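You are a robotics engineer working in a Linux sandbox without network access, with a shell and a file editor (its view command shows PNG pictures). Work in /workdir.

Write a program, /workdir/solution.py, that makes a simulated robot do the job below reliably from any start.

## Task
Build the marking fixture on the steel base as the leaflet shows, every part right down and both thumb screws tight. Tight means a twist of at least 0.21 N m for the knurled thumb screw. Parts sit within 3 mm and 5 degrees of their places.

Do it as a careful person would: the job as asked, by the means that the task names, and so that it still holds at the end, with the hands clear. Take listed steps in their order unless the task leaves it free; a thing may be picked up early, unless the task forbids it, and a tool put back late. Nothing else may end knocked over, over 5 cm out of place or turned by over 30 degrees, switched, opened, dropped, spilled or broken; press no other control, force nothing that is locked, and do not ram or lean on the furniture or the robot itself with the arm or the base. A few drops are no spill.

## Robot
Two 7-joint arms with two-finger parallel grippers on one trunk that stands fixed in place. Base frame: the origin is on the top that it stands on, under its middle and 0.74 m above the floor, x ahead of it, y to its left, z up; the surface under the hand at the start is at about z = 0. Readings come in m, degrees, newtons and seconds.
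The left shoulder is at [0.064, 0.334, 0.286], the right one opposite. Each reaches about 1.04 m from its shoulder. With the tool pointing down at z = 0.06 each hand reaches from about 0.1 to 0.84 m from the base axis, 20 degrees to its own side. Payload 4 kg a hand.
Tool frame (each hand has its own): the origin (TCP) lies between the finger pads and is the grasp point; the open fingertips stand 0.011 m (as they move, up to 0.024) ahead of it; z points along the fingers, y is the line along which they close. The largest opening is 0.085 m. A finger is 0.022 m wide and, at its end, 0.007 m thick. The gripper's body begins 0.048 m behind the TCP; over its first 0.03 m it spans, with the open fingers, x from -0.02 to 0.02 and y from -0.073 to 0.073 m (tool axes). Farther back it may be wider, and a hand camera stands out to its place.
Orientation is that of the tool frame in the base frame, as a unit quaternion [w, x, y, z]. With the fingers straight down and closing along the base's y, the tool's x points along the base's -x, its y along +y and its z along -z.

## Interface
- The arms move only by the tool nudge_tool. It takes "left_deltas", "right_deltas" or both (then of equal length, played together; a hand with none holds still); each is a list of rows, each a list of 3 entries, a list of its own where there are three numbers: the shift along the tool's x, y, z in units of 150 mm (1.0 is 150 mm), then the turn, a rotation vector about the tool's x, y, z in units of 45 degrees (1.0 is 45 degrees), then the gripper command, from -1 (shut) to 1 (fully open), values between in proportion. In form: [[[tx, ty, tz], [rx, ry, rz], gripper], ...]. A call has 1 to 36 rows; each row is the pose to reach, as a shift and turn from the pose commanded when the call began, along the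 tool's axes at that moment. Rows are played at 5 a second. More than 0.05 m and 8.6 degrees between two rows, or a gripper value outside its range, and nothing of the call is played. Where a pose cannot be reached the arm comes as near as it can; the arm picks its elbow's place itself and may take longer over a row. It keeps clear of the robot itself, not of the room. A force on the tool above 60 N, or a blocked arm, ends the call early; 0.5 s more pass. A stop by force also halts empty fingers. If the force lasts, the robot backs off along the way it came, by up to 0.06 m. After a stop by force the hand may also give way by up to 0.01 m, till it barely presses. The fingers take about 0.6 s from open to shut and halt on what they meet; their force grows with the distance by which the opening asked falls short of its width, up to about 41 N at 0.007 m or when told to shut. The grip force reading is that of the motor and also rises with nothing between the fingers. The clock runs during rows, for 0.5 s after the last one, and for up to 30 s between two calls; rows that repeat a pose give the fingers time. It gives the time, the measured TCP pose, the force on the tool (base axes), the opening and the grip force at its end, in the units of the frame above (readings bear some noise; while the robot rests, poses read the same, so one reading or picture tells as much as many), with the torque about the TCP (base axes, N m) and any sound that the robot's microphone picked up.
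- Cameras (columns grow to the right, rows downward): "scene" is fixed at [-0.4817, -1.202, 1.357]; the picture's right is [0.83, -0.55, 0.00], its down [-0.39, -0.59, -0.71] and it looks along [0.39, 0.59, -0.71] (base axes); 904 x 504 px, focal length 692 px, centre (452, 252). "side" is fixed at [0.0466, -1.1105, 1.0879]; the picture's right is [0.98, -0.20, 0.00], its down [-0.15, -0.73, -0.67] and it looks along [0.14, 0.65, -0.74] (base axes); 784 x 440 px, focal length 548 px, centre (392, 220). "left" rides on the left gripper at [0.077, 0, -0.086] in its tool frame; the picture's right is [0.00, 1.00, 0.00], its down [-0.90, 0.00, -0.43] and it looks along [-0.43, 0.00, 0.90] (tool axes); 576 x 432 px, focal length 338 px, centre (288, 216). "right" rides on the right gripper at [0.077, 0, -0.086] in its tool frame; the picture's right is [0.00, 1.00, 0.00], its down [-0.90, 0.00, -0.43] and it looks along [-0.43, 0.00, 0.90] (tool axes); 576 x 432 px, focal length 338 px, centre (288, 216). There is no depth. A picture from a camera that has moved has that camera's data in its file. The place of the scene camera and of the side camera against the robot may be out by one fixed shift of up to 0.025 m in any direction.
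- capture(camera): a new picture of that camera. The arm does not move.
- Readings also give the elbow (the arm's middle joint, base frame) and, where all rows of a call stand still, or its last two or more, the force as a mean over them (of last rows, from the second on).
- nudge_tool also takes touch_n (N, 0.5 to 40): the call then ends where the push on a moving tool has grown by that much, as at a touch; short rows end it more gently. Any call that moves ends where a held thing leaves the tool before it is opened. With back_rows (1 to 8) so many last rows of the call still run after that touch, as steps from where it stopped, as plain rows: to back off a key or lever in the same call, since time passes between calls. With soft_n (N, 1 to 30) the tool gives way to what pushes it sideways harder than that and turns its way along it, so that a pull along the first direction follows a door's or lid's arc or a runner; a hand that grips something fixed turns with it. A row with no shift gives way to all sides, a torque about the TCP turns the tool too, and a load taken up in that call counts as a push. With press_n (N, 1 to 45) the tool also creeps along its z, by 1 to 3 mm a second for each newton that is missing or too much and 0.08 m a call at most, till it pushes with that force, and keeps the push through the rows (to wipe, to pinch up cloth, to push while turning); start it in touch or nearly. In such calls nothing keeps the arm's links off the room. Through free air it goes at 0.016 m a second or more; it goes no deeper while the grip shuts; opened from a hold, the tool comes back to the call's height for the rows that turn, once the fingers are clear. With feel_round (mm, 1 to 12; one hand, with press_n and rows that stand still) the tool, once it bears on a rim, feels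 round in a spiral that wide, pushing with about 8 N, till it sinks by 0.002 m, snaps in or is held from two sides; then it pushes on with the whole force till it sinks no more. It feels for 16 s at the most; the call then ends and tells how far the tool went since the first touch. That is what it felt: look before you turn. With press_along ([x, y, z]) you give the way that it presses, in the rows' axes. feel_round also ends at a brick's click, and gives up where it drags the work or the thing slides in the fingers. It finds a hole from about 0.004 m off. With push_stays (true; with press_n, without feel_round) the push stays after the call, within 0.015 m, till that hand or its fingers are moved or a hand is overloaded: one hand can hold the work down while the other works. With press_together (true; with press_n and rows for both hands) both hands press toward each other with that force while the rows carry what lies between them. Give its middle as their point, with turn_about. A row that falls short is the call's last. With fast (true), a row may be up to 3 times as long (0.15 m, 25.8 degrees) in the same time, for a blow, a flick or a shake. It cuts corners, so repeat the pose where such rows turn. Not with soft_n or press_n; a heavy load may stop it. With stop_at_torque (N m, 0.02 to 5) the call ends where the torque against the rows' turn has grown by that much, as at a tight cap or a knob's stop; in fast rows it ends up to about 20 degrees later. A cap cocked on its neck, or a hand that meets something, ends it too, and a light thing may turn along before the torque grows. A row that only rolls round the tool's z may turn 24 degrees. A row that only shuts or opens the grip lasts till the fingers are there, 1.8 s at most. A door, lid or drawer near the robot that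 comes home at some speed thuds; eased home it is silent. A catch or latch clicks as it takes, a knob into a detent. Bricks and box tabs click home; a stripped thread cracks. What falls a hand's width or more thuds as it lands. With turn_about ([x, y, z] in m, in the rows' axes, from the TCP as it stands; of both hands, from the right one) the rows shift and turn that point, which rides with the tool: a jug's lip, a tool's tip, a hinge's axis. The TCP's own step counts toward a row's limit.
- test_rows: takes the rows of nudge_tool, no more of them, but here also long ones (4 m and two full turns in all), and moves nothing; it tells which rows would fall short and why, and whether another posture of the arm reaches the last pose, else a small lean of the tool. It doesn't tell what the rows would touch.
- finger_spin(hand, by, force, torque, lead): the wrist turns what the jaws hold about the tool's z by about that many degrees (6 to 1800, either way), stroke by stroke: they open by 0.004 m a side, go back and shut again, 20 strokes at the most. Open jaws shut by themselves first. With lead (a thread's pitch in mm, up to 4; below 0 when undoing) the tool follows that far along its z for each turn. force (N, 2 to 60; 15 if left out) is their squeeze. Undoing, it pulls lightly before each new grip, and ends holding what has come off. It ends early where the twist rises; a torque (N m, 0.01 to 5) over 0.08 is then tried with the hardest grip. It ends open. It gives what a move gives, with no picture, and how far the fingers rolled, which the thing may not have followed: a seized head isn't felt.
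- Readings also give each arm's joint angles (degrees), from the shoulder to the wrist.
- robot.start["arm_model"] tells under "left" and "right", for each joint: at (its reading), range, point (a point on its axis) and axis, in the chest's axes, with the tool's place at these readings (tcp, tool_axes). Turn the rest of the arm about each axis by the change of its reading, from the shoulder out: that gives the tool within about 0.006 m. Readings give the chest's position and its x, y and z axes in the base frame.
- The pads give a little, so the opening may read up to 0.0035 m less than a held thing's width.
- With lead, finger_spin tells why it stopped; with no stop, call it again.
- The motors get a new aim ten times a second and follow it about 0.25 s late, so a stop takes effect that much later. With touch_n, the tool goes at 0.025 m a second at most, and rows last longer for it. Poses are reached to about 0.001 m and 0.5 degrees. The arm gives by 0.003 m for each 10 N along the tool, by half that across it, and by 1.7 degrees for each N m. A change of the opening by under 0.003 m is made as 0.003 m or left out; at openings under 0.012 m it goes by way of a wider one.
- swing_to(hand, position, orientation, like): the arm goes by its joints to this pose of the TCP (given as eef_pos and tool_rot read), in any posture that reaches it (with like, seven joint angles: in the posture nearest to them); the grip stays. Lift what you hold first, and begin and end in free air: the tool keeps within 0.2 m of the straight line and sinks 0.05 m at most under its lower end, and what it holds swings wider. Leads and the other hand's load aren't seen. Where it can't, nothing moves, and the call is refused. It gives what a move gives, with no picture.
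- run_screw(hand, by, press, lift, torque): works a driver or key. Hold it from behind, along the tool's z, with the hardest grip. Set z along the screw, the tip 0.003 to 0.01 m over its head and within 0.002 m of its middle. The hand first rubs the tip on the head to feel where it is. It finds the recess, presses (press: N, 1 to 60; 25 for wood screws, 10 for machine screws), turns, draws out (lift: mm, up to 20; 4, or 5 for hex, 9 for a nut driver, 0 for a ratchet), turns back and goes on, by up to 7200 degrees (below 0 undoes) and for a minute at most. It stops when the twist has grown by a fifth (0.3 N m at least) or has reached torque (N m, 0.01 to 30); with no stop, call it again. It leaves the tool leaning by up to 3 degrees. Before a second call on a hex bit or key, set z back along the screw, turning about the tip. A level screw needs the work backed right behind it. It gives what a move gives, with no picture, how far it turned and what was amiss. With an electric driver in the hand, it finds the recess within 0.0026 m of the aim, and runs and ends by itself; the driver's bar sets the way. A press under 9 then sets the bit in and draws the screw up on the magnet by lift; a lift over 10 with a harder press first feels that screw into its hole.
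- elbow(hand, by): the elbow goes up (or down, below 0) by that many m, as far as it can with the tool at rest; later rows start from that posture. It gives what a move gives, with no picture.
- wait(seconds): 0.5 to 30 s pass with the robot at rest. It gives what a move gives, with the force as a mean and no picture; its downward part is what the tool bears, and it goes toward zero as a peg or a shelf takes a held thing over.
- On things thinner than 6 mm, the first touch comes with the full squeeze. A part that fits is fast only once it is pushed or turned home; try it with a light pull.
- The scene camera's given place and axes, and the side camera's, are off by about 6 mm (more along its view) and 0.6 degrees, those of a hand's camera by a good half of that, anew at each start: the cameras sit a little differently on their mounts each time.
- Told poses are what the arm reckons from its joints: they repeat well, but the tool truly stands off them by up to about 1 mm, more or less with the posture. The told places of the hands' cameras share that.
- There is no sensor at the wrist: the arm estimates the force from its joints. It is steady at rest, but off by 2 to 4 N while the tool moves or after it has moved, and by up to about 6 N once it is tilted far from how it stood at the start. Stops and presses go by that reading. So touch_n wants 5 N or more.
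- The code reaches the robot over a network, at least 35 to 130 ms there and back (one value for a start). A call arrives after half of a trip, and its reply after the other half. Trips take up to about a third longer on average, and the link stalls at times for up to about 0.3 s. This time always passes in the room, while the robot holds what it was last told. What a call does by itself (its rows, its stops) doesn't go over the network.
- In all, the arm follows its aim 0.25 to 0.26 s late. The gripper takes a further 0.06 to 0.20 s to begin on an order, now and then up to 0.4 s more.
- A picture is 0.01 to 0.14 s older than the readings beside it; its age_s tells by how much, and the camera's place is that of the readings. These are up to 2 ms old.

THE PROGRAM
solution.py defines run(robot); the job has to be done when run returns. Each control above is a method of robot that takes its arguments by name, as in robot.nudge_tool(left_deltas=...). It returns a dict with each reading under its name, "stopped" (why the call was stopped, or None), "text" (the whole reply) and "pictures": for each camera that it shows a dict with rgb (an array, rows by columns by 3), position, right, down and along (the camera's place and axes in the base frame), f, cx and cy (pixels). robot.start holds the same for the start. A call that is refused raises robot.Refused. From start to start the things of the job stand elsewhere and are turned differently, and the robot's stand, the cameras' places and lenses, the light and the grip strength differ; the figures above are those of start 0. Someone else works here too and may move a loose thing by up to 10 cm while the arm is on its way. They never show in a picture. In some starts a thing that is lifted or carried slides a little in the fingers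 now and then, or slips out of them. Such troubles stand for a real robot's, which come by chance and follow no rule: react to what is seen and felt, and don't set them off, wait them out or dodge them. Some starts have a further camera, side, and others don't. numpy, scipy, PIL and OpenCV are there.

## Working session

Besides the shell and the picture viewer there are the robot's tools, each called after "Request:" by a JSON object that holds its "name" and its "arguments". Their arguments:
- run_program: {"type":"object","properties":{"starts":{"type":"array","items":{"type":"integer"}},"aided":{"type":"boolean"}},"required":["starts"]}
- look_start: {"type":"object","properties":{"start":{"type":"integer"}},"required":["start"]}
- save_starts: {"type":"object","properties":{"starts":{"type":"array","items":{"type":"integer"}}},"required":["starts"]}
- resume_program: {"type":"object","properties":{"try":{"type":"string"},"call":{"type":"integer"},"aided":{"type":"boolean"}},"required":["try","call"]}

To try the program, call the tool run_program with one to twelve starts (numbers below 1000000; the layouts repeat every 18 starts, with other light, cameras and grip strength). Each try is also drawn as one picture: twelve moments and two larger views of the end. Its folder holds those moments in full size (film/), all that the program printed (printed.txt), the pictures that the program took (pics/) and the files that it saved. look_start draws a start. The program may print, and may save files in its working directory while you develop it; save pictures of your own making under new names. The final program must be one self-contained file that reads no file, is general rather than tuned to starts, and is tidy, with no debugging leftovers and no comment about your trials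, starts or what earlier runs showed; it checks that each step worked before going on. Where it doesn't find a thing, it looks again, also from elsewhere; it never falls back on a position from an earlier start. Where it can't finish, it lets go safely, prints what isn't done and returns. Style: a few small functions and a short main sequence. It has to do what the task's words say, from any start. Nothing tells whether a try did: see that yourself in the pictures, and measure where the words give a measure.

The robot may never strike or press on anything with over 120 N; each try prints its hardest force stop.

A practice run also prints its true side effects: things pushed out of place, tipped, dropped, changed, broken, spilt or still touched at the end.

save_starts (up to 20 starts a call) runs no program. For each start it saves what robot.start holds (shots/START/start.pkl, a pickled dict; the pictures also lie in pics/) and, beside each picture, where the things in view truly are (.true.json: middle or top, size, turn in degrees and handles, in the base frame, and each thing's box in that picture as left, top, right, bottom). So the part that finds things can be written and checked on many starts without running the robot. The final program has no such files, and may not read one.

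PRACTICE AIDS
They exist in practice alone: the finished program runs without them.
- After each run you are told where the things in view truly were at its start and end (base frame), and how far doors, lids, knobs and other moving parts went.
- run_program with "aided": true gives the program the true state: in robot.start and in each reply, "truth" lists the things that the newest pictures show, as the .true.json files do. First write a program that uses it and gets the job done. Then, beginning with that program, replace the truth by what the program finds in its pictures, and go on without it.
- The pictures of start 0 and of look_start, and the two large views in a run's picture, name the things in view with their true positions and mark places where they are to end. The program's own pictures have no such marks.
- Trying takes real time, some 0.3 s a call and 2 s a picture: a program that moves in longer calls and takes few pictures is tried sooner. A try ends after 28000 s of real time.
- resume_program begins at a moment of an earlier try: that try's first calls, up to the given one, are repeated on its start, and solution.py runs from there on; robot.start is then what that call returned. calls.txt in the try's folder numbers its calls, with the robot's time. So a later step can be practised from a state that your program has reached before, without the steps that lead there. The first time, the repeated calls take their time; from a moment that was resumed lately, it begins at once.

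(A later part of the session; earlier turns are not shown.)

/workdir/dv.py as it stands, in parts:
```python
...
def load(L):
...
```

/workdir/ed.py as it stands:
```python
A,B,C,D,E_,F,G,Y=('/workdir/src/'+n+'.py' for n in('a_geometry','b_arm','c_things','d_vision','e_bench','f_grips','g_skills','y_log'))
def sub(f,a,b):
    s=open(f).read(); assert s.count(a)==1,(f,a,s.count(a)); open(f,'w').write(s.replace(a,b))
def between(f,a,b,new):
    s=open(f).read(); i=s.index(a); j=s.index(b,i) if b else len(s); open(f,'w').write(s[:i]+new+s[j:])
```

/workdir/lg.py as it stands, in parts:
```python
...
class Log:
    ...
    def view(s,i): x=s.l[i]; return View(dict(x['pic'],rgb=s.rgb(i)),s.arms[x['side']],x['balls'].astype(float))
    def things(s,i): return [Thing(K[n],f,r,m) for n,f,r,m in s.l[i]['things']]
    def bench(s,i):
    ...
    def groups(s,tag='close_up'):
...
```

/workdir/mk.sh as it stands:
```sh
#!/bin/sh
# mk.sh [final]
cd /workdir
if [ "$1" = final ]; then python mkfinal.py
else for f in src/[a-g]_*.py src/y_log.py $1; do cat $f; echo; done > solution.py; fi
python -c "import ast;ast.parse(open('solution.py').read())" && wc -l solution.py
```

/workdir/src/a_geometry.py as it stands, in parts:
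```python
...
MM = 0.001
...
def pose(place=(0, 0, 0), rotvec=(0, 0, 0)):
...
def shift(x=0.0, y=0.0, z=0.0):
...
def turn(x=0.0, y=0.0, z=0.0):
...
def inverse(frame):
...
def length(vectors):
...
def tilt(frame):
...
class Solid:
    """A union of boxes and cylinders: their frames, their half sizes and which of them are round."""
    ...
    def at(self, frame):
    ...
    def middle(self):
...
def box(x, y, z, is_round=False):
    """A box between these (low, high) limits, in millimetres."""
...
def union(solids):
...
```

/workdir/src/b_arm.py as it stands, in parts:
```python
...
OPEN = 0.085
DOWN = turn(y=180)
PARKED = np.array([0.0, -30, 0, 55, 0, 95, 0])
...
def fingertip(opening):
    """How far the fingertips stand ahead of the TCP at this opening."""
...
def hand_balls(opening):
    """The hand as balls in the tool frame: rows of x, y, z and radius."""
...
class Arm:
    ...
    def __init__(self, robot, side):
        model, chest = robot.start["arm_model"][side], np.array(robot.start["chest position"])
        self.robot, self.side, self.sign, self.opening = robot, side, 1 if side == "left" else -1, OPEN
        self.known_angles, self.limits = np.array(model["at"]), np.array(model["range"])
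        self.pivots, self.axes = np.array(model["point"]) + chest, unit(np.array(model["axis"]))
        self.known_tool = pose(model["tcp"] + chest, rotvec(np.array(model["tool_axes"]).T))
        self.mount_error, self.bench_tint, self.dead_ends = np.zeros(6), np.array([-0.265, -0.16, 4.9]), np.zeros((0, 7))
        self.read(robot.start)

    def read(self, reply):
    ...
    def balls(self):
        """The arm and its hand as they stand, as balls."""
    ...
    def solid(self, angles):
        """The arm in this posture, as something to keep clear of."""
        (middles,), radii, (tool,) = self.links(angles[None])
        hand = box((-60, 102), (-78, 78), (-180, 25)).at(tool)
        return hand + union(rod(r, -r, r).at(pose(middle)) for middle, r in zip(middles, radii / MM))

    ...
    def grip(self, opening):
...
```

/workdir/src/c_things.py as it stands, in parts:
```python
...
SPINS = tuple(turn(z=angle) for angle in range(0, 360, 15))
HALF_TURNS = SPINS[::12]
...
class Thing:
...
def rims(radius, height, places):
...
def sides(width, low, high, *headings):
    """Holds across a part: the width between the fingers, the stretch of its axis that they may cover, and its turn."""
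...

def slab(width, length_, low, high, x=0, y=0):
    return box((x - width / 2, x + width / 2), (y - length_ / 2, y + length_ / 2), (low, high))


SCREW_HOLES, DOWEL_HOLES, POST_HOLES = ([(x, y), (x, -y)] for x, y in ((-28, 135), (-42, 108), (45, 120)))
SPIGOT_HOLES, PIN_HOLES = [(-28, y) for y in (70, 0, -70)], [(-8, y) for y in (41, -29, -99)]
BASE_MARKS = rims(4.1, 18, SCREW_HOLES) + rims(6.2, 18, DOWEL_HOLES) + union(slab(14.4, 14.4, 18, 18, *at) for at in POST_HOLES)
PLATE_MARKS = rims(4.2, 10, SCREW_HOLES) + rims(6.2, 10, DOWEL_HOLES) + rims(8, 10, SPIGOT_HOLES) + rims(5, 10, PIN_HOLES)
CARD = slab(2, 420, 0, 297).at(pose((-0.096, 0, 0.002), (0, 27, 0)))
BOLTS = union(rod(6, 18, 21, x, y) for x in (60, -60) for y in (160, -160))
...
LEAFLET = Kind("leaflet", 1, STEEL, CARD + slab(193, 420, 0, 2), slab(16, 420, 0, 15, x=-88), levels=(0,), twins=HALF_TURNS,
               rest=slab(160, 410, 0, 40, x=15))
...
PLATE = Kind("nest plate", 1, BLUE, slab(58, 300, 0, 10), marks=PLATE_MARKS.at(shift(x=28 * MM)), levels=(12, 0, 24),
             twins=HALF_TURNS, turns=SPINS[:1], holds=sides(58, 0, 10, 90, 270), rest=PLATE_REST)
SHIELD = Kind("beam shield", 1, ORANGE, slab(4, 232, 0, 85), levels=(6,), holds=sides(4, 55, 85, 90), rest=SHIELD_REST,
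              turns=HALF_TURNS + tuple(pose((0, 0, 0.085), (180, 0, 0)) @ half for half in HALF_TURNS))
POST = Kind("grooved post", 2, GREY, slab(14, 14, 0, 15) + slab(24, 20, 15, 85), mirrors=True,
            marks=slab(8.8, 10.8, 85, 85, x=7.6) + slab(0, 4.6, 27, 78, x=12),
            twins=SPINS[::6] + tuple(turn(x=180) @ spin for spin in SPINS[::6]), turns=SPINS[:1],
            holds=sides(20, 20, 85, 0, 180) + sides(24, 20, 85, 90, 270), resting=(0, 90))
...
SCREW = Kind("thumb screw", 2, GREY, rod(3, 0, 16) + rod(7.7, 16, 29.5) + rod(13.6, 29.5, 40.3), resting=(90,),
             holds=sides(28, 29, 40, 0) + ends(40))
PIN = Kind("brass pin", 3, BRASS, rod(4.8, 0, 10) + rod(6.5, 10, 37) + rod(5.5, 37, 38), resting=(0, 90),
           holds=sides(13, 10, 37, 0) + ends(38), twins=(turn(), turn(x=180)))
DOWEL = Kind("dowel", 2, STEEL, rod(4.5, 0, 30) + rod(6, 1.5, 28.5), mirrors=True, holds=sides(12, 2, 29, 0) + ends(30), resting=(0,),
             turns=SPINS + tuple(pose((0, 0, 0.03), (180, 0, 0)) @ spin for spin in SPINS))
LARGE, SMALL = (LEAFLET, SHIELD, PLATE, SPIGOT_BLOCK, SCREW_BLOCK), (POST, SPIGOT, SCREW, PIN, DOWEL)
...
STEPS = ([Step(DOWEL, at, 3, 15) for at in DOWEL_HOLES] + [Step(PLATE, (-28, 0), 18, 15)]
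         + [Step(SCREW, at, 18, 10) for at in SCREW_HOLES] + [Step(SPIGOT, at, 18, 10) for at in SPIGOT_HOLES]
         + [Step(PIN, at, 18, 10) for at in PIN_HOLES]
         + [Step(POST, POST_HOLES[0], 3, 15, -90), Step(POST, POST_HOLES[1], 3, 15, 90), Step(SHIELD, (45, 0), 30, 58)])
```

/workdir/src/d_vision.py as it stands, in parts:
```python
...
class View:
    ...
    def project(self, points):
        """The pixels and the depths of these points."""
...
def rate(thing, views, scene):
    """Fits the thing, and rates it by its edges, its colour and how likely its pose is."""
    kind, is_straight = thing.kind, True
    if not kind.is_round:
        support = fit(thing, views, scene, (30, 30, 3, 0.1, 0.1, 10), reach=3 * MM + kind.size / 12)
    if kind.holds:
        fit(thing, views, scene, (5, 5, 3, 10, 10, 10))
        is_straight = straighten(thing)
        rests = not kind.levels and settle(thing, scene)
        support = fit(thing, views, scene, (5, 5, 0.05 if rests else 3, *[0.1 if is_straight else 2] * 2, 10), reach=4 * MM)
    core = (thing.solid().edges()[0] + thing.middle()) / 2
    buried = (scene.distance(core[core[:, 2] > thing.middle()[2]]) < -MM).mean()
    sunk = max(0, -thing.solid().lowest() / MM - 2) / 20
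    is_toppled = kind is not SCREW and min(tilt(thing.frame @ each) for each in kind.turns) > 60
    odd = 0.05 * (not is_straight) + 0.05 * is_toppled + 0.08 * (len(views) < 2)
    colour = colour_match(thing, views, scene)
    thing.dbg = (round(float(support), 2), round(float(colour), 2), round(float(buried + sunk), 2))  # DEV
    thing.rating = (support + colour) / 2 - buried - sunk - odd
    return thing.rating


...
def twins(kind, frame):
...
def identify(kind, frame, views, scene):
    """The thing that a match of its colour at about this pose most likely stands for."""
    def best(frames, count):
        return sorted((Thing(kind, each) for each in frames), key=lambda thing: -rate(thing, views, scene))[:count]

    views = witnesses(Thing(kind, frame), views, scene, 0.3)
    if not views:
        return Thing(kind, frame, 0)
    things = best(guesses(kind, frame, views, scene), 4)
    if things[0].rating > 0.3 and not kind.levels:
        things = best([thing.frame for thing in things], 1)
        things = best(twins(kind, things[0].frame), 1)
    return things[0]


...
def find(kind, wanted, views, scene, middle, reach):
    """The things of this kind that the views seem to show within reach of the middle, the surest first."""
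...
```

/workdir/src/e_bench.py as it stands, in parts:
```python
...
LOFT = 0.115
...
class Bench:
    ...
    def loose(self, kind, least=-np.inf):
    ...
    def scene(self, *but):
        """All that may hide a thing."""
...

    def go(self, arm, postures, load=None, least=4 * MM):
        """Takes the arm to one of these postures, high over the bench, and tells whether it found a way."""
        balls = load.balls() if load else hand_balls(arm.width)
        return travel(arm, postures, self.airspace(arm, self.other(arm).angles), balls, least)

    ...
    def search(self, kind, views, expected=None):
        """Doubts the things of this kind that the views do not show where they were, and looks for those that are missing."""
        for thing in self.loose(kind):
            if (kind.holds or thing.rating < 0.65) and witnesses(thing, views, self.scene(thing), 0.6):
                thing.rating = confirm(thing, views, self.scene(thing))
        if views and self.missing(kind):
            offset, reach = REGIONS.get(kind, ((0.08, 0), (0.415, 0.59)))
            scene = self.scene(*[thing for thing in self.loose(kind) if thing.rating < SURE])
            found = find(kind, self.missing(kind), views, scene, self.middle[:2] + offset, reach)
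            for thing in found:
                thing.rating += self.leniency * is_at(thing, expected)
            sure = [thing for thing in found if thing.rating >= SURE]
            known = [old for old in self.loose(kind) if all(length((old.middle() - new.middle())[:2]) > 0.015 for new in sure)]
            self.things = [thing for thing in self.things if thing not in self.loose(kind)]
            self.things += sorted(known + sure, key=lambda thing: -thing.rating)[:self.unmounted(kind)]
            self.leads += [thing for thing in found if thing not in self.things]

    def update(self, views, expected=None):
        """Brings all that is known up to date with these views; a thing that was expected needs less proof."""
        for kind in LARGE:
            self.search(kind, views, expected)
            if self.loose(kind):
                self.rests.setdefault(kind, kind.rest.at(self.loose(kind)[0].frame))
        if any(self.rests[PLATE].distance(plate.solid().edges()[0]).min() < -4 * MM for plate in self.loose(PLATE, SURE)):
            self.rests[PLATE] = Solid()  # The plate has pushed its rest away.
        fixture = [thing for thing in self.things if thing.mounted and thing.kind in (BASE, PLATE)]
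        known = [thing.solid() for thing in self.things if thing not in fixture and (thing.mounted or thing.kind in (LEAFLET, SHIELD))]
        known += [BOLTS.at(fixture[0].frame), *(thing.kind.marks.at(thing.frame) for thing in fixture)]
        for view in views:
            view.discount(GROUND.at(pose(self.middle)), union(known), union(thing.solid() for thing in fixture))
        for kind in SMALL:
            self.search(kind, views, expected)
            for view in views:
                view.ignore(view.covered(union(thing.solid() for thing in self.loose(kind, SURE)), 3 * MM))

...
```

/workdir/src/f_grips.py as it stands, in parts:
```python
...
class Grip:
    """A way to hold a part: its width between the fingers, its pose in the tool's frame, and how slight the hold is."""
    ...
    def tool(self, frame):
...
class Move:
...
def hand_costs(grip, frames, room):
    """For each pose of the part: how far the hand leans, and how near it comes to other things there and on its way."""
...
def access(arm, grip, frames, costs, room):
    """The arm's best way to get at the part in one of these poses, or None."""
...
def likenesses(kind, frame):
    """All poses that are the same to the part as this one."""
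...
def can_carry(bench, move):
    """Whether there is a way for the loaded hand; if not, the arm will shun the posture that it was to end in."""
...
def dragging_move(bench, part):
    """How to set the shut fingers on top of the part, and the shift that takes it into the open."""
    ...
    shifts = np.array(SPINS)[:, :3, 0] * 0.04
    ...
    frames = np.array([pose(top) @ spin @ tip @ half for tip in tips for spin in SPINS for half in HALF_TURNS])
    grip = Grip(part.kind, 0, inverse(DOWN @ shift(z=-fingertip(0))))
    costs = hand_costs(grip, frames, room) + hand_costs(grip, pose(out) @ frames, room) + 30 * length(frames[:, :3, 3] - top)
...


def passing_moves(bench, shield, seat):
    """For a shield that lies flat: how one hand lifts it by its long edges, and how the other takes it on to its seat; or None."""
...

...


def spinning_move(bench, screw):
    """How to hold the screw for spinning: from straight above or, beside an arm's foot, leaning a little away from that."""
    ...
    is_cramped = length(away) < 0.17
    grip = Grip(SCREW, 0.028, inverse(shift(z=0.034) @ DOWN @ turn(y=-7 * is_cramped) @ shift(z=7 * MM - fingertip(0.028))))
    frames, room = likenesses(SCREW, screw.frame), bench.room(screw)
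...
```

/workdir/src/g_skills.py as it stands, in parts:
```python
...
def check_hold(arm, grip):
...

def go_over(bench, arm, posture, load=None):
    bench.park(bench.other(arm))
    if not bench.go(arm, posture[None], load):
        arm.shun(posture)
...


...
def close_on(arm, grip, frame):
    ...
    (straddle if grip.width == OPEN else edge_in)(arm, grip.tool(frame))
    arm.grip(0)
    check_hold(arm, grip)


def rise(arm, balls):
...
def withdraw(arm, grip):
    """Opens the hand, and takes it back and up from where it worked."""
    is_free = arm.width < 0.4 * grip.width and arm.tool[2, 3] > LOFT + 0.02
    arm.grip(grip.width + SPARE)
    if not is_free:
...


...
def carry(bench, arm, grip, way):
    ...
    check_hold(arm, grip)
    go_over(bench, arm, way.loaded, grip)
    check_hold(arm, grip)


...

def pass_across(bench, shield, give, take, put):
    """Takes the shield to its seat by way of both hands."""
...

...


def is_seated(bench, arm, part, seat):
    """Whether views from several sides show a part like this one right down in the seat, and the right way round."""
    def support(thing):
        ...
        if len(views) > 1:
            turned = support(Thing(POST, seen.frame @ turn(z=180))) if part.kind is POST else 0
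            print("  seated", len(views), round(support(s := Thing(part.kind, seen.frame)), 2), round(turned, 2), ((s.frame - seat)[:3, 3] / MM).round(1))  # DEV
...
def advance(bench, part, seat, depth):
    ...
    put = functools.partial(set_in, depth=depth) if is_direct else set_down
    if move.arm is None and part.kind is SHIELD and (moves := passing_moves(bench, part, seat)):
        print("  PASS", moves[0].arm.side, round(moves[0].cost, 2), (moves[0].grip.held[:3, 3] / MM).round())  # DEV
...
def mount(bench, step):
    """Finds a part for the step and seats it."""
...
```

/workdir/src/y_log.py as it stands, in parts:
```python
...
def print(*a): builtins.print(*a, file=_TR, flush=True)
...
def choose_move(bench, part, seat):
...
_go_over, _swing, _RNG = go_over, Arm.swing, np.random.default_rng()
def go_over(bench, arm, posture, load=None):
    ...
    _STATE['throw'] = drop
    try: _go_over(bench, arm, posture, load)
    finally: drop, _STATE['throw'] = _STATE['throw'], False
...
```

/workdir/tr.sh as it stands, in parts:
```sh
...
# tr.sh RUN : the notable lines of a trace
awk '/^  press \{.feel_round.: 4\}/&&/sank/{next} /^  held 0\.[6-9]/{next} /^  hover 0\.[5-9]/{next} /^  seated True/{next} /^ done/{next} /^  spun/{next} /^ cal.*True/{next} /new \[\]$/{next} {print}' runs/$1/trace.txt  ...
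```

```bash
cd /workdir && grep -n "" runs/040_start89/trace.txt | sed "s/ cpu[0-9]*//; s/'//g" | cut -c1-220 | sed -n 1,60p
```

```text
1: cal [t130 v18] left True [291.8  45.9  -0. ] [ 0.7 -0.7  0.5  1.1 -7.4 -0. ]
2: cal [t166 v22] right True [291.2  44.6  -0. ] [-3.3  1.1  3.7 -5.   0.6  0.8]
3: update [t166 v22] 12 new [leaflet [604 -35 134] t0 h3 r0.80, shield [ 339 -181   48] t0 h89 r0.81, plate [397 299  19] t0 h96 r0.87, block [376 428  10] t0 h90 r0.85, block [ 362 -349    8] t0 h123 r0.75, post [ 412 -
4:STEP dowel (-42, 108) [t166 v22]
5: update [t215 v25] 3 new [dowel [ 217 -368   15] t180 h180 r0.91]
6: part dowel [ 217 -368   15] t180 h180 r0.91 err [-0.9 -0.   0. ] true t0 y79.0
7: move [t215 v25] direct C1.36 left g0.86 c0.43/0.07 lean10/10
8:  hover 0.67 [0.2 0.7 0. ]
9:   STOP [<genexpr>, travel] stopped (left hand): the held thing left the tool; the commanded pose is now the measured one
10:   SOUND [heard: thud]
11:dowel: stopped (left hand): the held thing left the tool; the commanded pose is now the measured one
12:  LOST at [0.283 0.079 0.123] from [ 0.217 -0.367  0.   ] 0.0
13: lead dowel [283  78  15] t0 h0 r0.00
14: update [t291 v29] 3 new [dowel [299 100  24] t90 h-96 r0.82]
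15: update [t323 v32] 3 new [dowel [299 100  24] t90 h-43 r0.79]
16: part dowel [299 100  24] t90 h-43 r0.79 err [-1.  2. -0.] true t90 y-29.0
17: move [t323 v32] ASIDE C2.54 right g1.53 c0.35/0.66 lean30/60
18:  hover 0.47 [ 0.5 -2.6  0. ]
19:   REFUSED True [ 66.  22.   7. 126. 128.  -4.  52.] [17.  9.  2. 92. 10. 87. 80.]
20:   REFUSED False [ 66.  22.   7. 126. 128.  -4.  52.] [ 42.  15.   5. 109.  69.  42.  66.]
21: update [t404 v36] 3 new [dowel [ 564 -433   15] t180 h-180 r0.91]
22: part dowel [ 564 -433   15] t180 h-180 r0.91 err [-0.7  0.5  0. ] true t180 y-168.0
23: move [t404 v36] direct C0.93 right g0.77 c0.00/0.15 lean0/0
24:  hover 0.63 [0.8 0.1 0.1]
25:  press {feel_round: 4} [0.7 0.1 0.6] [0.  0.5 1. ] ank and bears again, or is held from two sides
26:  seated 2 0.71 0 [-0.6  0.4  0.1]
27: done err [-0.3 -0.2  0.1] true t180 y131.0
28:STEP dowel (-42, -108) [t479 v39]
29: update [t507 v42] 3 new [dowel [ 124 -181   15] t180 h180 r0.87]
30: part dowel [ 124 -181   15] t180 h180 r0.87 err [-0.5  0.   0. ] true t0 y51.0
31: move [t507 v42] direct C1.02 left g0.77 c0.18/0.07 lean0/0
32:  hover 0.81 [ 0.5  1.3 -0. ]
33:  press {feel_round: 4} [-2.5 -0.2 -0.3] [-0.4  0.1  3.5] ank and bears again, or is held from two sides
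34:  seated 2 0.77 0 [ 1.   1.2 -0.1]
35: done err [-1.2 -0.2 -0. ] true t0 y172.0
36:STEP nest plate (-28, 0) [t580 v45]
37: update [t595 v48] 3 new [plate [397 298  17] t0 h96 r1.03]
38: part plate [397 298  17] t0 h96 r1.03 err [ 0.4  1.2 -0.1] true t0 y5.0
39: move [t595 v48] direct C1.27 left g1.25 c0.01/0.01 lean0/0
40:  hover 0.96 [ 0.2 -0.2  0.3]
41:   STOP [<genexpr>, travel] stopped (left hand): the held thing left the tool; the commanded pose is now the measured one
42:nest plate: stopped (left hand): the held thing left the tool; the commanded pose is now the measured one
43:  LOST at [0.264 0.044 0.116] from [0.398 0.298 0.012] 0.0056
44:  seated 2 0.27 0 [ 0.3  1.9 -0.7]
45:  seated 4 0.26 0 [ 1.6  1.2 -0.2]
46:  seated 6 0.24 0 [ 1.7  0.9 -0.9]
47:  NOT SEATED
48: lead plate [264  44   5] t0 h0 r0.00
49: update [t689 v58] 3 new [plate [300  48  22] t0 h178 r0.79]
50: update [t710 v61] 3 new [plate [301  49  23] t0 h179 r0.91, post [ 411 -269   51] t0 h-60 r0.67] doubt [post [ 412 -280   45] t0 h-53 r0.51]
51: part plate [301  49  23] t0 h179 r0.91 err [-0.3  0.7 -0.5] true t180 y-91.0
52: move [t710 v61] direct C1.29 left g1.25 c0.04/0.00 lean0/0
53:  hover 0.71 [0.2 0.1 0.1]
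54:  press {feel_round: 4} [ 0.5 -1.  -0.7] [-0.4 -0.5 -0.9] ank and bears again, or is held from two sides
55:  seated 2 0.7 0 [ 0.8  1.7 -0.6]
56: done err [-1.7 -1.3  0. ] true t180 y90.0
57:STEP thumb screw (-28, 135) [t761 v64]
58: update [t789 v67] 3 new [screw [ 373 -421   18] t102 h75 r0.73]
59: part screw [ 373 -421   18] t102 h75 r0.73 err [-0.2 -0.2  0.6] true t99 y-43.0
60: move [t789 v67] ASIDE C0.89 right g0.74 c0.15/0.00 lean19/0
```

```bash
cd /workdir && OMP_NUM_THREADS=1 python lg.py 040_start89 46 47 58 59 60 62; grep -c "left the tool" runs/040_start*/trace.txt; grep -h "left the tool;" runs/0{24,26,38,40}_start*/trace.txt | grep -v STOP | cut -d: -f1 | sort | uniq -c
```

```text
runs/040_start100/trace.txt:3
runs/040_start89/trace.txt:13
runs/040_start90/trace.txt:0
runs/040_start91/trace.txt:5
runs/040_start92/trace.txt:0
runs/040_start93/trace.txt:1
runs/040_start94/trace.txt:0
runs/040_start95/trace.txt:3
runs/040_start96/trace.txt:0
runs/040_start97/trace.txt:10
runs/040_start98/trace.txt:3
runs/040_start99/trace.txt:6
      8 brass pin
      9 dowel
      5 grooved post
      4 nest plate
      7 spigot
      6 thumb screw
```

View /workdir/v/t.png

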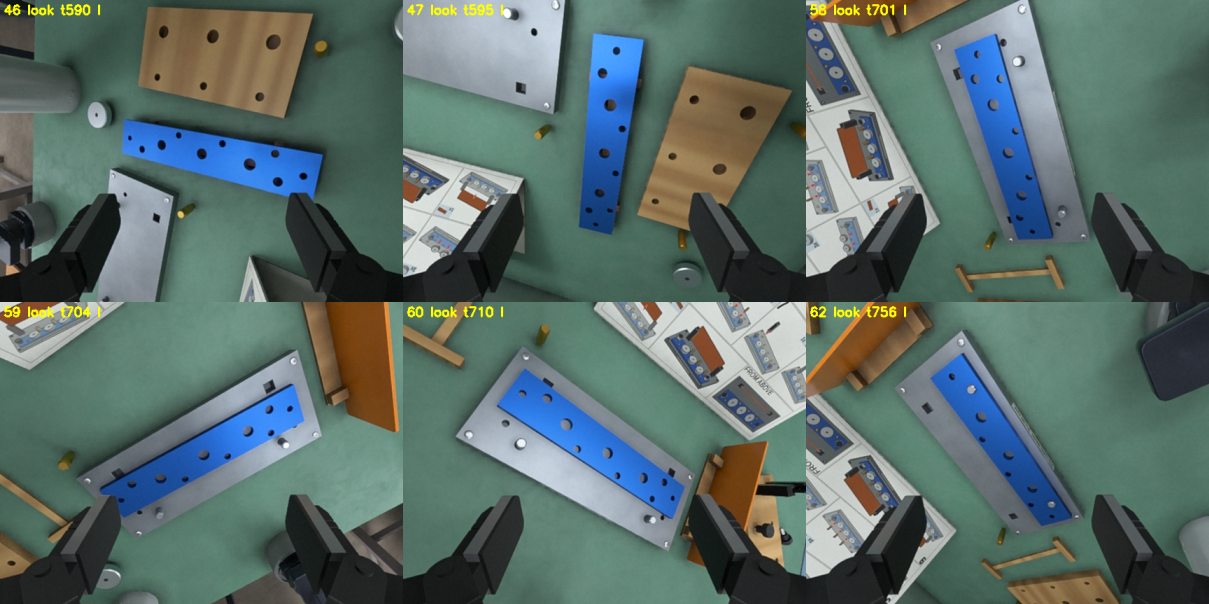

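```bash
cd /workdir && cp -r src old/src_0416 && python - <<'E'
from ed import *
# the plate's two faces
sub(C,'''PLATE_MARKS = rims(4.2, 10, SCREW_HOLES) + rims(6.2, 10, DOWEL_HOLES) + rims(8, 10, SPIGOT_HOLES) + rims(5, 10, PIN_HOLES)
''','''PLATE_MARKS = union(rims(radius, face, places) for face in (0, 10)
                    for radius, places in ((4.2, SCREW_HOLES), (6.2, DOWEL_HOLES), (8, SPIGOT_HOLES), (5, PIN_HOLES)))
''')
sub(C,"twins=HALF_TURNS, turns=SPINS[:1], holds=sides(58","twins=either_way_up(HALF_TURNS), turns=SPINS[:1], holds=sides(58")
sub(C,'''def slab(width''','''def either_way_up(turns, height=0):
    return turns + tuple(pose((0, 0, height * MM), (180, 0, 0)) @ each for each in turns)


def slab(width''')
sub(C,"turns=HALF_TURNS + tuple(pose((0, 0, 0.085), (180, 0, 0)) @ half for half in HALF_TURNS))","turns=either_way_up(HALF_TURNS, 85))")
sub(C,"twins=SPINS[::6] + tuple(turn(x=180) @ spin for spin in SPINS[::6])","twins=either_way_up(SPINS[::6])")
sub(C,"twins=(turn(), turn(x=180)))","twins=either_way_up(SPINS[:1]))")
sub(C,"turns=SPINS + tuple(pose((0, 0, 0.03), (180, 0, 0)) @ spin for spin in SPINS))","turns=either_way_up(SPINS, 30))")
sub(D,"is_toppled = kind is not SCREW and","is_toppled = kind not in (SCREW, PLATE) and")
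sub(D,"if things[0].rating > 0.3 and not kind.levels:","if things[0].rating > 0.3 and kind.holds:")
sub(E_,'''            if self.loose(kind):
                self.rests.setdefault(kind, kind.rest.at(self.loose(kind)[0].frame))
''','''            for thing in self.loose(kind):
                self.rests.setdefault(kind, kind.rest.at(min(twins(kind, thing.frame), key=lambda frame: tilt(frame) > 90)))
''')
E
cat > t_flip.py <<'E'
from lg import *
import multiprocessing as mp
def go(run):
    L=Log(run); out=[]
    for g in L.groups():
        if g[-1]>=len(L.files) or len(g)<2: continue
        b=L.bench(g[0]); P=[t for t in b.loose(PLATE)]
        tr=[y for y in L.l[g[-1]]['truth'] if y['name'].startswith('blue nest')]
        if not P or not tr: continue
        views=[L.view(i) for i in g]
        if np.mean([length(v.project(np.array(tr[0]['centre'])[None])[0][0]-v.middle) for v in views])>25: continue
        t0=time.time(); sc=b.scene(*P); f=find(PLATE,1,views,sc,b.middle[:2]+(0.08,0),(0.415,0.59))
        if not f: out.append((run,g[0],'none')); continue
        rs=[rate(Thing(PLATE,w),views,sc) for w in twins(PLATE,f[0].frame)]
        out.append((run,g[0],tr[0].get('tilt'),round(tilt(f[0].frame)),round(f[0].rating,2),np.round(rs,2),round(rs[0]-max(rs[1:]),3),round(time.time()-t0,1)))
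    return out
runs=[d.split('/')[-1] for d in sorted(glob.glob('/workdir/runs/*')) if d.split('/')[-1][:3] in sys.argv[1].split(',')]
with mp.Pool(2) as P: R=sum(P.map(go,runs,1),[])
R=[r for r in R if r[0]!='039_start78' or r[1]<50]
print(len(R))
for r in sorted(R,key=lambda r:r[6] if len(r)>3 else -1)[:14]: print(r)
for r in R:
    if len(r)>3 and (r[2]>60 or r[3]>60): print('FLIP',r)
E
OMP_NUM_THREADS=1 timeout 570 python t_flip.py 040,039
```

```text
33
('039_start81', 79, 0, 0, np.float64(0.91), array([0.88, 0.77, 0.8 , 0.75]), np.float64(0.082), 7.8)
('040_start90', 34, 0, 0, np.float64(0.86), array([0.85, 0.73, 0.76, 0.71]), np.float64(0.082), 10.0)
('040_start98', 34, 0, 0, np.float64(0.87), array([0.87, 0.74, 0.79, 0.73]), np.float64(0.084), 10.5)
('040_start93', 34, 0, 0, np.float64(0.89), array([0.89, 0.77, 0.8 , 0.76]), np.float64(0.094), 8.5)
('040_start96', 34, 0, 0, np.float64(0.9), array([0.9 , 0.77, 0.8 , 0.76]), np.float64(0.095), 8.1)
('040_start97', 67, 0, 0, np.float64(0.9), array([0.91, 0.77, 0.82, 0.75]), np.float64(0.096), 9.2)
('039_start81', 75, 0, 0, np.float64(0.91), array([0.91, 0.77, 0.81, 0.77]), np.float64(0.098), 7.8)
('039_start81', 82, 0, 0, np.float64(0.91), array([0.9 , 0.75, 0.8 , 0.75]), np.float64(0.098), 6.7)
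('040_start91', 34, 0, 0, np.float64(0.92), array([0.92, 0.78, 0.82, 0.77]), np.float64(0.099), 11.2)
('040_start99', 63, 0, 0, np.float64(0.94), array([0.94, 0.79, 0.84, 0.78]), np.float64(0.099), 6.6)
('039_start77', 34, 0, 0, np.float64(0.93), array([0.93, 0.78, 0.83, 0.77]), np.float64(0.1), 8.1)
('039_start87', 45, 0, 0, np.float64(0.94), array([0.94, 0.78, 0.84, 0.77]), np.float64(0.101), 6.5)
('039_start78', 34, 0, 0, np.float64(0.9), array([0.91, 0.77, 0.81, 0.75]), np.float64(0.103), 7.2)
('039_start78', 41, 0, 0, np.float64(0.94), array([0.94, 0.77, 0.84, 0.78]), np.float64(0.103), 7.8)
FLIP ('040_start89', 58, 180, 180, np.float64(0.94), array([0.94, 0.76, 0.82, 0.76]), np.float64(0.115), 12.5)
```

```bash
cd /workdir && python - <<'E'
from ed import *
# the arm knows its load
sub(B,'''        self.robot, self.side, self.sign, self.opening = robot, side, 1 if side == "left" else -1, OPEN
''','''        self.robot, self.side, self.sign, self.opening, self.load = robot, side, 1 if side == "left" else -1, OPEN, None
''')
sub(B,'''        hand = box((-60, 102), (-78, 78), (-180, 25)).at(tool)
        return hand + union(''','''        hand = box((-60, 102), (-78, 78), (-180, 25)) + (self.load.kind.solid.at(self.load.held) if self.load else Solid())
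        return hand.at(tool) + union(''')
sub(E_,"def go(self, arm, postures, load=None, least=4 * MM):","def go(self, arm, postures, least=4 * MM):")
sub(E_,"balls = load.balls() if load else hand_balls(arm.width)","balls = arm.load.balls() if arm.load else hand_balls(arm.width)")
sub(G,"def go_over(bench, arm, posture, load=None):","def go_over(bench, arm, posture):")
sub(G,"bench.go(arm, posture[None], load)","bench.go(arm, posture[None])")
sub(G,"go_over(bench, arm, way.loaded, grip)","go_over(bench, arm, way.loaded)")
sub(G,'''    arm.grip(0)
    check_hold(arm, grip)
''','''    arm.grip(0)
    check_hold(arm, grip)
    arm.load = grip
''')
sub(G,'''    is_free = arm.width < 0.4 * grip.width and arm.tool[2, 3] > LOFT + 0.02
''','''    is_free, arm.load = arm.width < 0.4 * grip.width and arm.tool[2, 3] > LOFT + 0.02, None
''')
sub(Y,"def go_over(bench, arm, posture, load=None):\n","def go_over(bench, arm, posture):\n    load = arm.load\n")
sub(Y,"_go_over(bench, arm, posture, load)","_go_over(bench, arm, posture)")

between(F,"def passing_moves(","def spinning_move(",'''def tips_grip(kind, width, tips):
    """The grip that has the fingertips in this pose on the part."""
    return Grip(kind, width, shift(z=fingertip(width)) @ inverse(tips))


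def double_grips(kind, sign):
    """Grips for a giving and a taking hand at once, the part's poses between the two, and the cost; sign is the giver's side."""
    if kind is SHIELD:
        for side, aside, beyond in itertools.product((1, -1), (0.035, 0.01, 0.06, -0.015), (8, 3, 0.6)):
            across = pose((-beyond * MM, -side * aside, OPEN / 2), (0, -90, 0)) @ turn(z=-90 * side)
            above = shift(y=side * (0.07 - aside), z=0.06) @ DOWN @ turn(z=90 * side)
            meeting = pose((0.3, 0, 0.3), (45 * sign, 0, 0)) @ turn(z=90 * sign)
            yield tips_grip(kind, OPEN, across), tips_grip(kind, 4 * MM, above), meeting, 10 * abs(aside - 0.03) - beyond / 10
    if kind is PLATE:
        for aside, below, above, roll in itertools.product((0.015, -0.015), (90, 270), (90, 270), (0, 90, 180, 270)):
            below, above = shift(y=aside, z=7.5 * MM) @ turn(z=below), shift(y=-aside, z=2.5 * MM) @ DOWN @ turn(z=above)
            meeting = pose((0.42, 0, 0.42), (90 * sign, 0, 0)) @ turn(z=roll)
            yield tips_grip(kind, 0.058, below), tips_grip(kind, 0.058, above), meeting, 0


def passing_moves(bench, part, seat):
    """For a flat part with its wrong side up: how one hand lifts it, and how the other takes it on to its seat; or None."""
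    def way(arm, grip, frames):
        return access(arm, grip, frames, hand_costs(grip, frames, room), room)

    room, pairs = bench.room(part), []
    for giver, taker in itertools.permutations(bench.arms):
        for first, second, meeting, cost in double_grips(part.kind, giver.sign):
            give, take = (access(arm, grip, meeting[None], np.zeros(1), room) for arm, grip in ((giver, first), (taker, second)))
            ways = [way(giver, first, likenesses(part.kind, part.frame)), give, take, way(taker, second, likenesses(part.kind, seat))]
            if all(ways):
                cost += sum(each.cost for each in ways)
                pairs.append((Move(cost, giver, first, *ways[:2]), Move(cost, taker, second, *ways[2:])))
    return min(pairs, key=lambda pair: pair[0].cost, default=None)


''')
sub(F,"grip = Grip(part.kind, 0, inverse(DOWN @ shift(z=-fingertip(0))))","grip = tips_grip(part.kind, 0, DOWN)")
sub(F,"grip = Grip(SCREW, 0.028, inverse(shift(z=0.034) @ DOWN @ turn(y=-7 * is_cramped) @ shift(z=7 * MM - fingertip(0.028))))","grip = tips_grip(SCREW, 0.028, shift(z=0.034) @ DOWN @ turn(y=-7 * is_cramped) @ shift(z=7 * MM))")
s=open(G).read()
i=s.index("def pass_across"); j=s.index("def is_seated")
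s=s[:i]+s[i:j].replace("shield","part")+s[j:]; open(G,'w').write(s)
sub(G,"if move.arm is None and part.kind is SHIELD and (moves :=","if move.arm is None and (moves :=")
sub(G,"turned = support(Thing(POST, seen.frame @ turn(z=180))) if part.kind is POST else 0",
 "turned = 0 if part.kind.is_round else max([0] + [support(Thing(part.kind, twin)) for twin in twins(part.kind, seen.frame)[1:]])")
E
cat > t_pass.py <<'E'
from lg import *
for run,i in (('040_start89',61),('040_start90',34),('040_start97',67)):
    L=Log(run); b=L.bench(i); P=b.loose(PLATE)[0]
    if tilt(P.frame)<90: P.frame=twins(PLATE,P.frame)[2] if run!='040_start89' else twins(PLATE,P.frame)[3]
    seat=STEPS[2].seat(b.things[0].frame); t0=time.time()
    print(run,P.frame[:3,3],tilt(P.frame),choose_move(b,P,seat)[0].cost,round(time.time()-t0,1))
    m=passing_moves(b,P,seat); print(round(time.time()-t0,1))
    if m:
        for x in m: print(x.arm.side,round(x.cost,2),x.grip.held[:3,3],[(round(w.cost,2),w.empty.round(),w.loaded.round()) for w in(x.pick,x.place)])
        print(m[0].place.frame.round(2))
E
OMP_NUM_THREADS=1 timeout 570 python t_pass.py; cat mkr.py x9.py; grep -n "" runs/040_start89/calls.txt | sed -n 1,3p
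```

```text
040_start89 [0.3007 0.0487 0.0275] 179.98925482430568 inf 1.8
11.4
left 0.08 [-0.015  -0.      0.0114] [(np.float64(0.01), array([ 62.,  24.,  15., 114.,  -9.,  43.,  49.]), array([ 62.,  23.,  15., 114.,  -9.,  44.,  49.])), (np.float64(0.01), array([-14.,  27.,  -6., 119., -81.,  93., -35.]), array([ -6.,  26., -10., 120., -90.,  85., -34.]))]
right 0.08 [0.015  0.     0.0214] [(np.float64(0.02), array([-15.,  23.,  -5., 117., -81.,  95., -40.]), array([ -7.,  23.,  -9., 118., -89.,  87., -40.])), (np.float64(0.04), array([ 55.,  27.,  -7., 108.,   4.,  45.,  26.]), array([ 55.,  27.,  -7., 107.,   4.,  46.,  26.]))]
[[-1.   -0.    0.    0.42]
 [ 0.   -0.   -1.    0.  ]
 [ 0.   -1.    0.    0.42]
 [ 0.    0.    0.    1.  ]]
040_start90 [0.2755 0.0887 0.0222] 179.98603329895184 inf 0.2
8.5
040_start97 [0.4044 0.0696 0.0222] 179.96248799131058 inf 0.2
8.5
"""mkr.py RUN VIEW snippet.py : dev solution with the bench's state at that view embedded; snippet defines go(bench)"""
import sys,pickle,glob,base64,subprocess
d=glob.glob(f'runs/{sys.argv[1]}*')[0]; l=pickle.load(open(d+'/log.pkl','rb')); i=int(sys.argv[2]); i%=len(l)
st=l[0].get('start') or pickle.load(open(f"data/survey{int(d.split('start')[1])%18}.pkl",'rb'))['start']
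last={s:[x for x in l[:i+1] if x['side']==s][-1] for s in('left','right')}
state=dict(model=st['arm_model'],chest=st['chest position'],things=l[i]['things'],rests=l[i]['rests'],mount={s:x['mount'] for s,x in last.items()},base={s:x['base'] for s,x in last.items()})
subprocess.run('./mk.sh')
open('solution.py','a').write(f'''
import base64
_S=pickle.loads(base64.b64decode({base64.b64encode(pickle.dumps(state))!r}))
def _run(robot):
    robot.start.update(robot.wait(seconds=0.5)); robot.start['arm_model']=_S['model']; robot.start['chest position']=_S['chest']
    K={{k.name:k for k in (BASE,)+LARGE+SMALL}}
    b=Bench(robot); b.things=[Thing(K[n],f,r,m) for n,f,r,m in _S['things']]; b.middle=b.things[0].middle()*(1,1,0)
    b.rests={{K[k]:Solid(f,h,np.zeros(len(f),bool)) for k,(f,h) in _S['rests'].items()}}
    for a in b.arms: a.mount_error=_S['mount'][a.side]; b.bases[a]=_S['base'][a.side]; a.opening=a.width
    go(b)
'''+open(sys.argv[3]).read())
def go(b):
    global _LIMIT; _LIMIT=b.robot.start['time_s']+600
    b.loose(SHIELD)[0].rating=0
    mount(b,STEPS[-1])
1:1 1.0 s nudge_tool
2:2 1.7 s nudge_tool
3:3 9.6 s swing_to
```

```bash
cd /workdir && cat > t_x.py <<'E'
from lg import *
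for run,i in (('040_start90',34),('040_start97',67)):
    L=Log(run); b=L.bench(i); P=b.loose(PLATE)[0]; P.frame=twins(PLATE,P.frame)[2]
    seat=STEPS[2].seat(b.things[0].frame); room=b.room(P)
    for f,s,m,c in list(double_grips(PLATE,1))[::4]:
        print(hand_costs(f,P.frame[None],room),hand_costs(s,seat[None],room),[bool(access(a,f,P.frame[None],np.zeros(1),room)) for a in b.arms],[bool(access(a,s,seat[None],np.zeros(1),room)) for a in b.arms],[bool(access(a,g,m[None],np.zeros(1),room)) for a,g in zip(b.arms,(f,s))])
E
OMP_NUM_THREADS=1 python t_x.py
```

```text
[0.0001] [0.0002] [True, True] [True, False] [False, True]
[0.0001] [0.0002] [True, True] [True, False] [False, True]
[0.0001] [0.0002] [True, True] [True, False] [False, True]
[0.0001] [0.0002] [True, True] [True, False] [False, True]
[0.0001] [0.0002] [True, True] [True, False] [False, True]
[0.0001] [0.0002] [True, True] [True, False] [False, True]
[0.0001] [0.0002] [True, True] [True, False] [False, True]
[0.0001] [0.0002] [True, True] [True, False] [False, True]
[0.0002] [0.0003] [True, True] [True, True] [False, True]
[0.0002] [0.0003] [True, True] [True, True] [False, True]
[0.0002] [0.0003] [True, True] [True, True] [False, True]
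[0.0002] [0.0003] [True, True] [True, True] [False, True]
[0.0002] [0.0003] [True, True] [True, True] [False, True]
[0.0002] [0.0003] [True, True] [True, True] [False, True]
[0.0002] [0.0003] [True, True] [True, True] [False, True]
[0.0002] [0.0003] [True, True] [True, True] [False, True]
```

```bash
cd /workdir && python - <<'E'
from ed import *
sub(F,'''            give, take = (access(arm, grip, meeting[None], np.zeros(1), room) for arm, grip in ((giver, first), (taker, second)))
            ways = [way(giver, first, likenesses(part.kind, part.frame)), give, take, way(taker, second, likenesses(part.kind, seat))]
''','''            meeting = shift(y=min(bench.middle[1], 0)) @ meeting[None]
            give, take = (access(arm, grip, meeting, np.zeros(1), room) for arm, grip in ((giver, first), (taker, second)))
            ways = [way(giver, first, likenesses(part.kind, part.frame)), give, take, way(taker, second, likenesses(part.kind, seat))]
''')
E
cat > t_pass.py <<'E'
from lg import *
import multiprocessing as mp
def go(run):
    L=Log(run); out=run
    i=max(i for i,x in enumerate(L.l) if any(n=='nest plate' and not m for n,f,r,m in x['things']))
    b=L.bench(i); P=b.loose(PLATE)[0]
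    for a in b.arms: a.angles=PARKED
    if tilt(P.frame)<90: P.frame=twins(PLATE,P.frame)[2]
    m=passing_moves(b,P,STEPS[2].seat(b.things[0].frame))
    out+=f' {b.middle[:2].round(2)} plate '+(f'{m[0].arm.side} {m[0].cost:.2f} {can_carry(b,m[0])} {can_carry(b,m[1])}' if m else 'NONE')
    b=L.bench(len(L.l)-1)
    for a in b.arms: a.angles=PARKED
    b.things=[t for t in b.things if t.kind is not SHIELD]; S=Thing(SHIELD,pose((0.42,b.middle[1]+0.45,0.002),(0,90,0))@turn(x=80)@shift(z=-0.04)); b.rests[PLATE]=Solid(); b.things=[t for t in b.things if t.mounted or t.kind is LEAFLET]+[S]
    m=passing_moves(b,S,STEPS[-1].seat(b.things[0].frame))
    out+=f' | shield '+(f'{m[0].arm.side} {m[0].cost:.2f} {can_carry(b,m[0])} {can_carry(b,m[1])}' if m else 'NONE')
    return out
runs=[d.split('/')[-1] for d in sorted(glob.glob('/workdir/runs/040*'))]
with mp.Pool(2) as P: print('\n'.join(P.map(go,runs,1)))
E
OMP_NUM_THREADS=1 timeout 570 python t_pass.py; grep -n "" runs/040_start89/calls.txt | awk '$2>=686 && $2<=712' | head -20
```

```text
040_start100 [ 0.29 -0.06] plate right 0.12 True True | shield left 0.37 True True
040_start89 [0.29 0.04] plate left 0.08 True True | shield left 0.33 True True
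040_start90 [ 0.19 -0.15] plate NONE | shield left 0.48 True True
040_start91 [0.29 0.04] plate right 0.08 True True | shield left 0.37 True True
040_start92 [ 0.29 -0.06] plate right 0.12 True True | shield left 0.35 True True
040_start93 [ 0.29 -0.01] plate left 0.06 True True | shield left 0.35 True True
040_start94 [ 0.29 -0.06] plate right 0.12 True True | shield left 0.33 True True
040_start95 [ 0.29 -0.  ] plate right 0.07 True True | shield left 0.34 True True
040_start96 [ 0.29 -0.06] plate right 0.11 True True | shield left 0.33 True True
040_start97 [ 0.29 -0.15] plate right 0.44 True True | shield left 0.44 True True
040_start98 [0.29 0.04] plate right 0.08 True True | shield left 0.35 True True
040_start99 [ 0.29 -0.05] plate right 0.12 True True | shield left 0.39 True True
248:248 687.6 s swing_to
249:249 688.6 s wait
250:250 688.7 s capture
251:251 695.5 s swing_to
252:252 699.6 s swing_to
253:253 700.6 s wait
254:254 700.7 s capture
255:255 703.0 s swing_to
256:256 704.1 s wait
257:257 704.1 s capture
258:258 708.6 s swing_to
259:259 709.7 s wait
260:260 709.7 s capture
```

```bash
cd /workdir && cat > t_x.py <<'E'
from lg import *
for run,i in (('040_start90',34),('040_start97',67)):
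    L=Log(run); i=max(i for i,x in enumerate(L.l) if any(n=='nest plate' and not m for n,f,r,m in x['things']))
    b=L.bench(i); P=b.loose(PLATE)[0]; P.frame=twins(PLATE,P.frame)[2]; print(P.frame[:3,3])
    seat=STEPS[2].seat(b.things[0].frame); room=b.room(P)
    f,s,m,c=list(double_grips(PLATE,-1))[0]
    print(hand_costs(f,P.frame[None],room),hand_costs(s,seat[None],room),[bool(access(a,f,P.frame[None],np.zeros(1),room)) for a in b.arms],[bool(access(a,s,seat[None],np.zeros(1),room)) for a in b.arms])
    for x,y,z in itertools.product((-0.04,0,0.06),(-0.155,-0.08),(-0.06,0,0.06)):
        r=[]
        for f,s,m,c in list(double_grips(PLATE,-1))[:16]:
            w=[access(a,g,shift(x,y,z)@m[None],np.zeros(1),room) for a,g in zip(b.arms[::-1],(f,s))]
            r.append(sum(e.cost for e in w) if all(w) else np.inf)
        print(x,y,z,np.sort(r)[:4].round(2))
E
OMP_NUM_THREADS=1 python t_x.py
```

```text
[ 0.1631 -0.1559  0.028 ]
[inf] [0.0002] [True, False] [True, False]
-0.04 -0.155 -0.06 [0.16 0.16 0.16 0.18]
-0.04 -0.155 0 [0.18 0.19 0.19 0.19]
-0.04 -0.155 0.06 [0.18 0.19 0.19 0.22]
-0.04 -0.08 -0.06 [0.07 0.09 0.1  0.1 ]
-0.04 -0.08 0 [0.09 0.1  0.11 0.11]
-0.04 -0.08 0.06 [0.1  0.1  0.1  0.11]
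0 -0.155 -0.06 [0.16 0.17 0.18 0.18]
0 -0.155 0 [0.16 0.17 0.18 0.19]
0 -0.155 0.06 [0.18 0.19 0.2  0.21]
0 -0.08 -0.06 [0.09 0.11 0.11 0.11]
0 -0.08 0 [0.08 0.09 0.11 0.11]
0 -0.08 0.06 [0.08 0.08 0.09 0.12]
0.06 -0.155 -0.06 [0.17 0.18 0.18 0.19]
0.06 -0.155 0 [0.18 0.18 0.18 0.19]
0.06 -0.155 0.06 [0.16 0.18 0.18 0.19]
0.06 -0.08 -0.06 [0.08 0.09 0.1  0.1 ]
0.06 -0.08 0 [0.1  0.1  0.11 0.11]
0.06 -0.08 0.06 [0.1  0.11 0.12 0.12]
[ 0.2642 -0.1554  0.0279]
[0.0003] [0.0003] [True, True] [True, True]
-0.04 -0.155 -0.06 [0.17 0.17 0.17 0.19]
-0.04 -0.155 0 [0.16 0.17 0.18 0.18]
-0.04 -0.155 0.06 [0.18 0.19 0.19 0.2 ]
-0.04 -0.08 -0.06 [0.08 0.09 0.09 0.1 ]
-0.04 -0.08 0 [0.07 0.08 0.09 0.1 ]
-0.04 -0.08 0.06 [0.1  0.1  0.1  0.11]
0 -0.155 -0.06 [0.16 0.16 0.17 0.17]
0 -0.155 0 [0.18 0.19 0.2  0.2 ]
0 -0.155 0.06 [0.19 0.2  0.2  0.22]
0 -0.08 -0.06 [0.11 0.11 0.12 0.12]
0 -0.08 0 [0.08 0.09 0.11 0.12]
0 -0.08 0.06 [0.09 0.11 0.11 0.11]
0.06 -0.155 -0.06 [0.16 0.17 0.17 0.18]
0.06 -0.155 0 [0.18 0.18 0.19 0.19]
0.06 -0.155 0.06 [0.18 0.19 0.19 0.19]
0.06 -0.08 -0.06 [0.09 0.1  0.1  0.1 ]
0.06 -0.08 0 [0.1  0.11 0.11 0.11]
0.06 -0.08 0.06 [0.09 0.1  0.11 0.11]
```

```bash
cd /workdir && python - <<'E'
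from ed import *
sub(F,"shift(y=min(bench.middle[1], 0))","shift(y=bench.middle[1] / 2)")
E
cat > x10.py <<'E'
def go(b):
    global _LIMIT; _LIMIT=b.robot.start['time_s']+900
    b.loose(PLATE)[0].rating=0
    mount(b,STEPS[2])
E
python mkr.py 040_start89 58 x10.py
```

```text
1711 solution.py
```

Request:
{"name": "resume_program", "arguments": {"try": "040_start89", "call": 250, "aided": true}}

```text
start 89: the program ran to its end; ended at 796 s after 44 calls; force stops 0; side effects: none; picture: runs/041_start89/film.png
truly, at the start (base frame, m): blue nest plate middle [0.397, 0.297, 0.017], turned 5.0 degrees; dowel pin middle [0.218, -0.368, 0.015], turned 79.0 degrees; grooved post middle [0.413, -0.281, 0.046], turned -57.0 degrees; dowel pin middle [0.125, -0.181, 0.015], turned 51.0 degrees; grooved post middle [0.446, -0.331, 0.046], turned 123.0 degrees; round spigot middle [0.207, 0.538, 0.011], turned 134.0 degrees; brass stop pin middle [0.391, 0.203, 0.019], turned 75.0 degrees; round spigot middle [0.59, 0.485, 0.011], turned 157.0 degrees; brass stop pin middle [0.3, 0.514, 0.019], turned 12.0 degrees; round spigot middle [0.18, 0.305, 0.011], turned 38.0 degrees; brass stop pin middle [0.511, 0.448, 0.019], turned -126.0 degrees; orange beam shield middle [0.341, -0.182, 0.049], turned -90.0 degrees; knurled thumb screw middle [0.346, -0.325, 0.024], turned -57.0 degrees; knurled thumb screw middle [0.373, -0.421, 0.017], turned -43.0 degrees; fixture leaflet middle [0.603, -0.037, 0.133], turned -87.0 degrees; spigot block middle [0.377, 0.428, 0.008], turned -90.0 degrees
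truly, at the end (base frame, m): blue nest plate middle [0.263, 0.044, 0.023], turned -90.0 degrees; dowel pin middle [0.25, 0.153, 0.018], turned 161.0 degrees; grooved post middle [0.413, -0.281, 0.046], turned -57.0 degrees; dowel pin middle [0.25, -0.063, 0.018], turned -169.0 degrees; grooved post middle [0.446, -0.331, 0.046], turned 123.0 degrees; round spigot middle [0.207, 0.538, 0.011], turned 134.0 degrees; brass stop pin middle [0.391, 0.203, 0.019], turned 75.0 degrees; round spigot middle [0.59, 0.485, 0.011], turned 157.0 degrees; brass stop pin middle [0.3, 0.514, 0.019], turned 12.0 degrees; round spigot middle [0.18, 0.305, 0.011], turned 38.0 degrees; orange beam shield middle [0.341, -0.182, 0.049], turned -90.0 degrees; knurled thumb screw middle [0.346, -0.325, 0.024], turned -57.0 degrees; knurled thumb screw middle [0.373, -0.421, 0.017], turned -43.0 degrees; plate rest middle [0.397, 0.298, 0.006], turned -85.0 degrees; spigot block middle [0.377, 0.428, 0.008], turned -90.0 degrees; fixture leaflet middle [0.603, -0.037, 0.133], turned -87.0 degrees
END [t796 v9 cpu21] [] []
```

```bash
cd /workdir && cat runs/041_start89/trace.txt | cut -c1-200
```

```text
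STEP nest plate (-28, 0) [t698 v0 cpu0]
 lead plate [300  48  22] t0 h178 r0.00
 update [t717 v3 cpu6] 3 new ['plate [187  40  19] t6 h-49 r0.82']
 update [t739 v6 cpu17] 3 new ['plate [187  40  19] t6 h-50 r0.89', 'pin [303 522  19] t0 h-0 r0.67', 'pin [302 492  29] t32 h-81 r0.65'] doubt ['pin [299 514  19] t0 h0 r0.31']
 part plate [187  40  19] t6 h-50 r0.89 err [-0.3 -0.3  0.4] true t6 y-139.0
 move [t739 v6 cpu19] direct C1.30 left g1.25 c0.05/0.01 lean6/0
  hover 0.95 [0.4 0.8 0.1]
  press {'feel_round': 4} [-0.6 -0.2  0.2] [ 1.   2.3 -3.5] ank and bears again, or is held from two sides
  seated 2 0.94 0.71 [-0.   0.5 -0.5]
 done err [0.3 0.7 0. ] true t0 y-90.0
END [t796 v9 cpu21]
```

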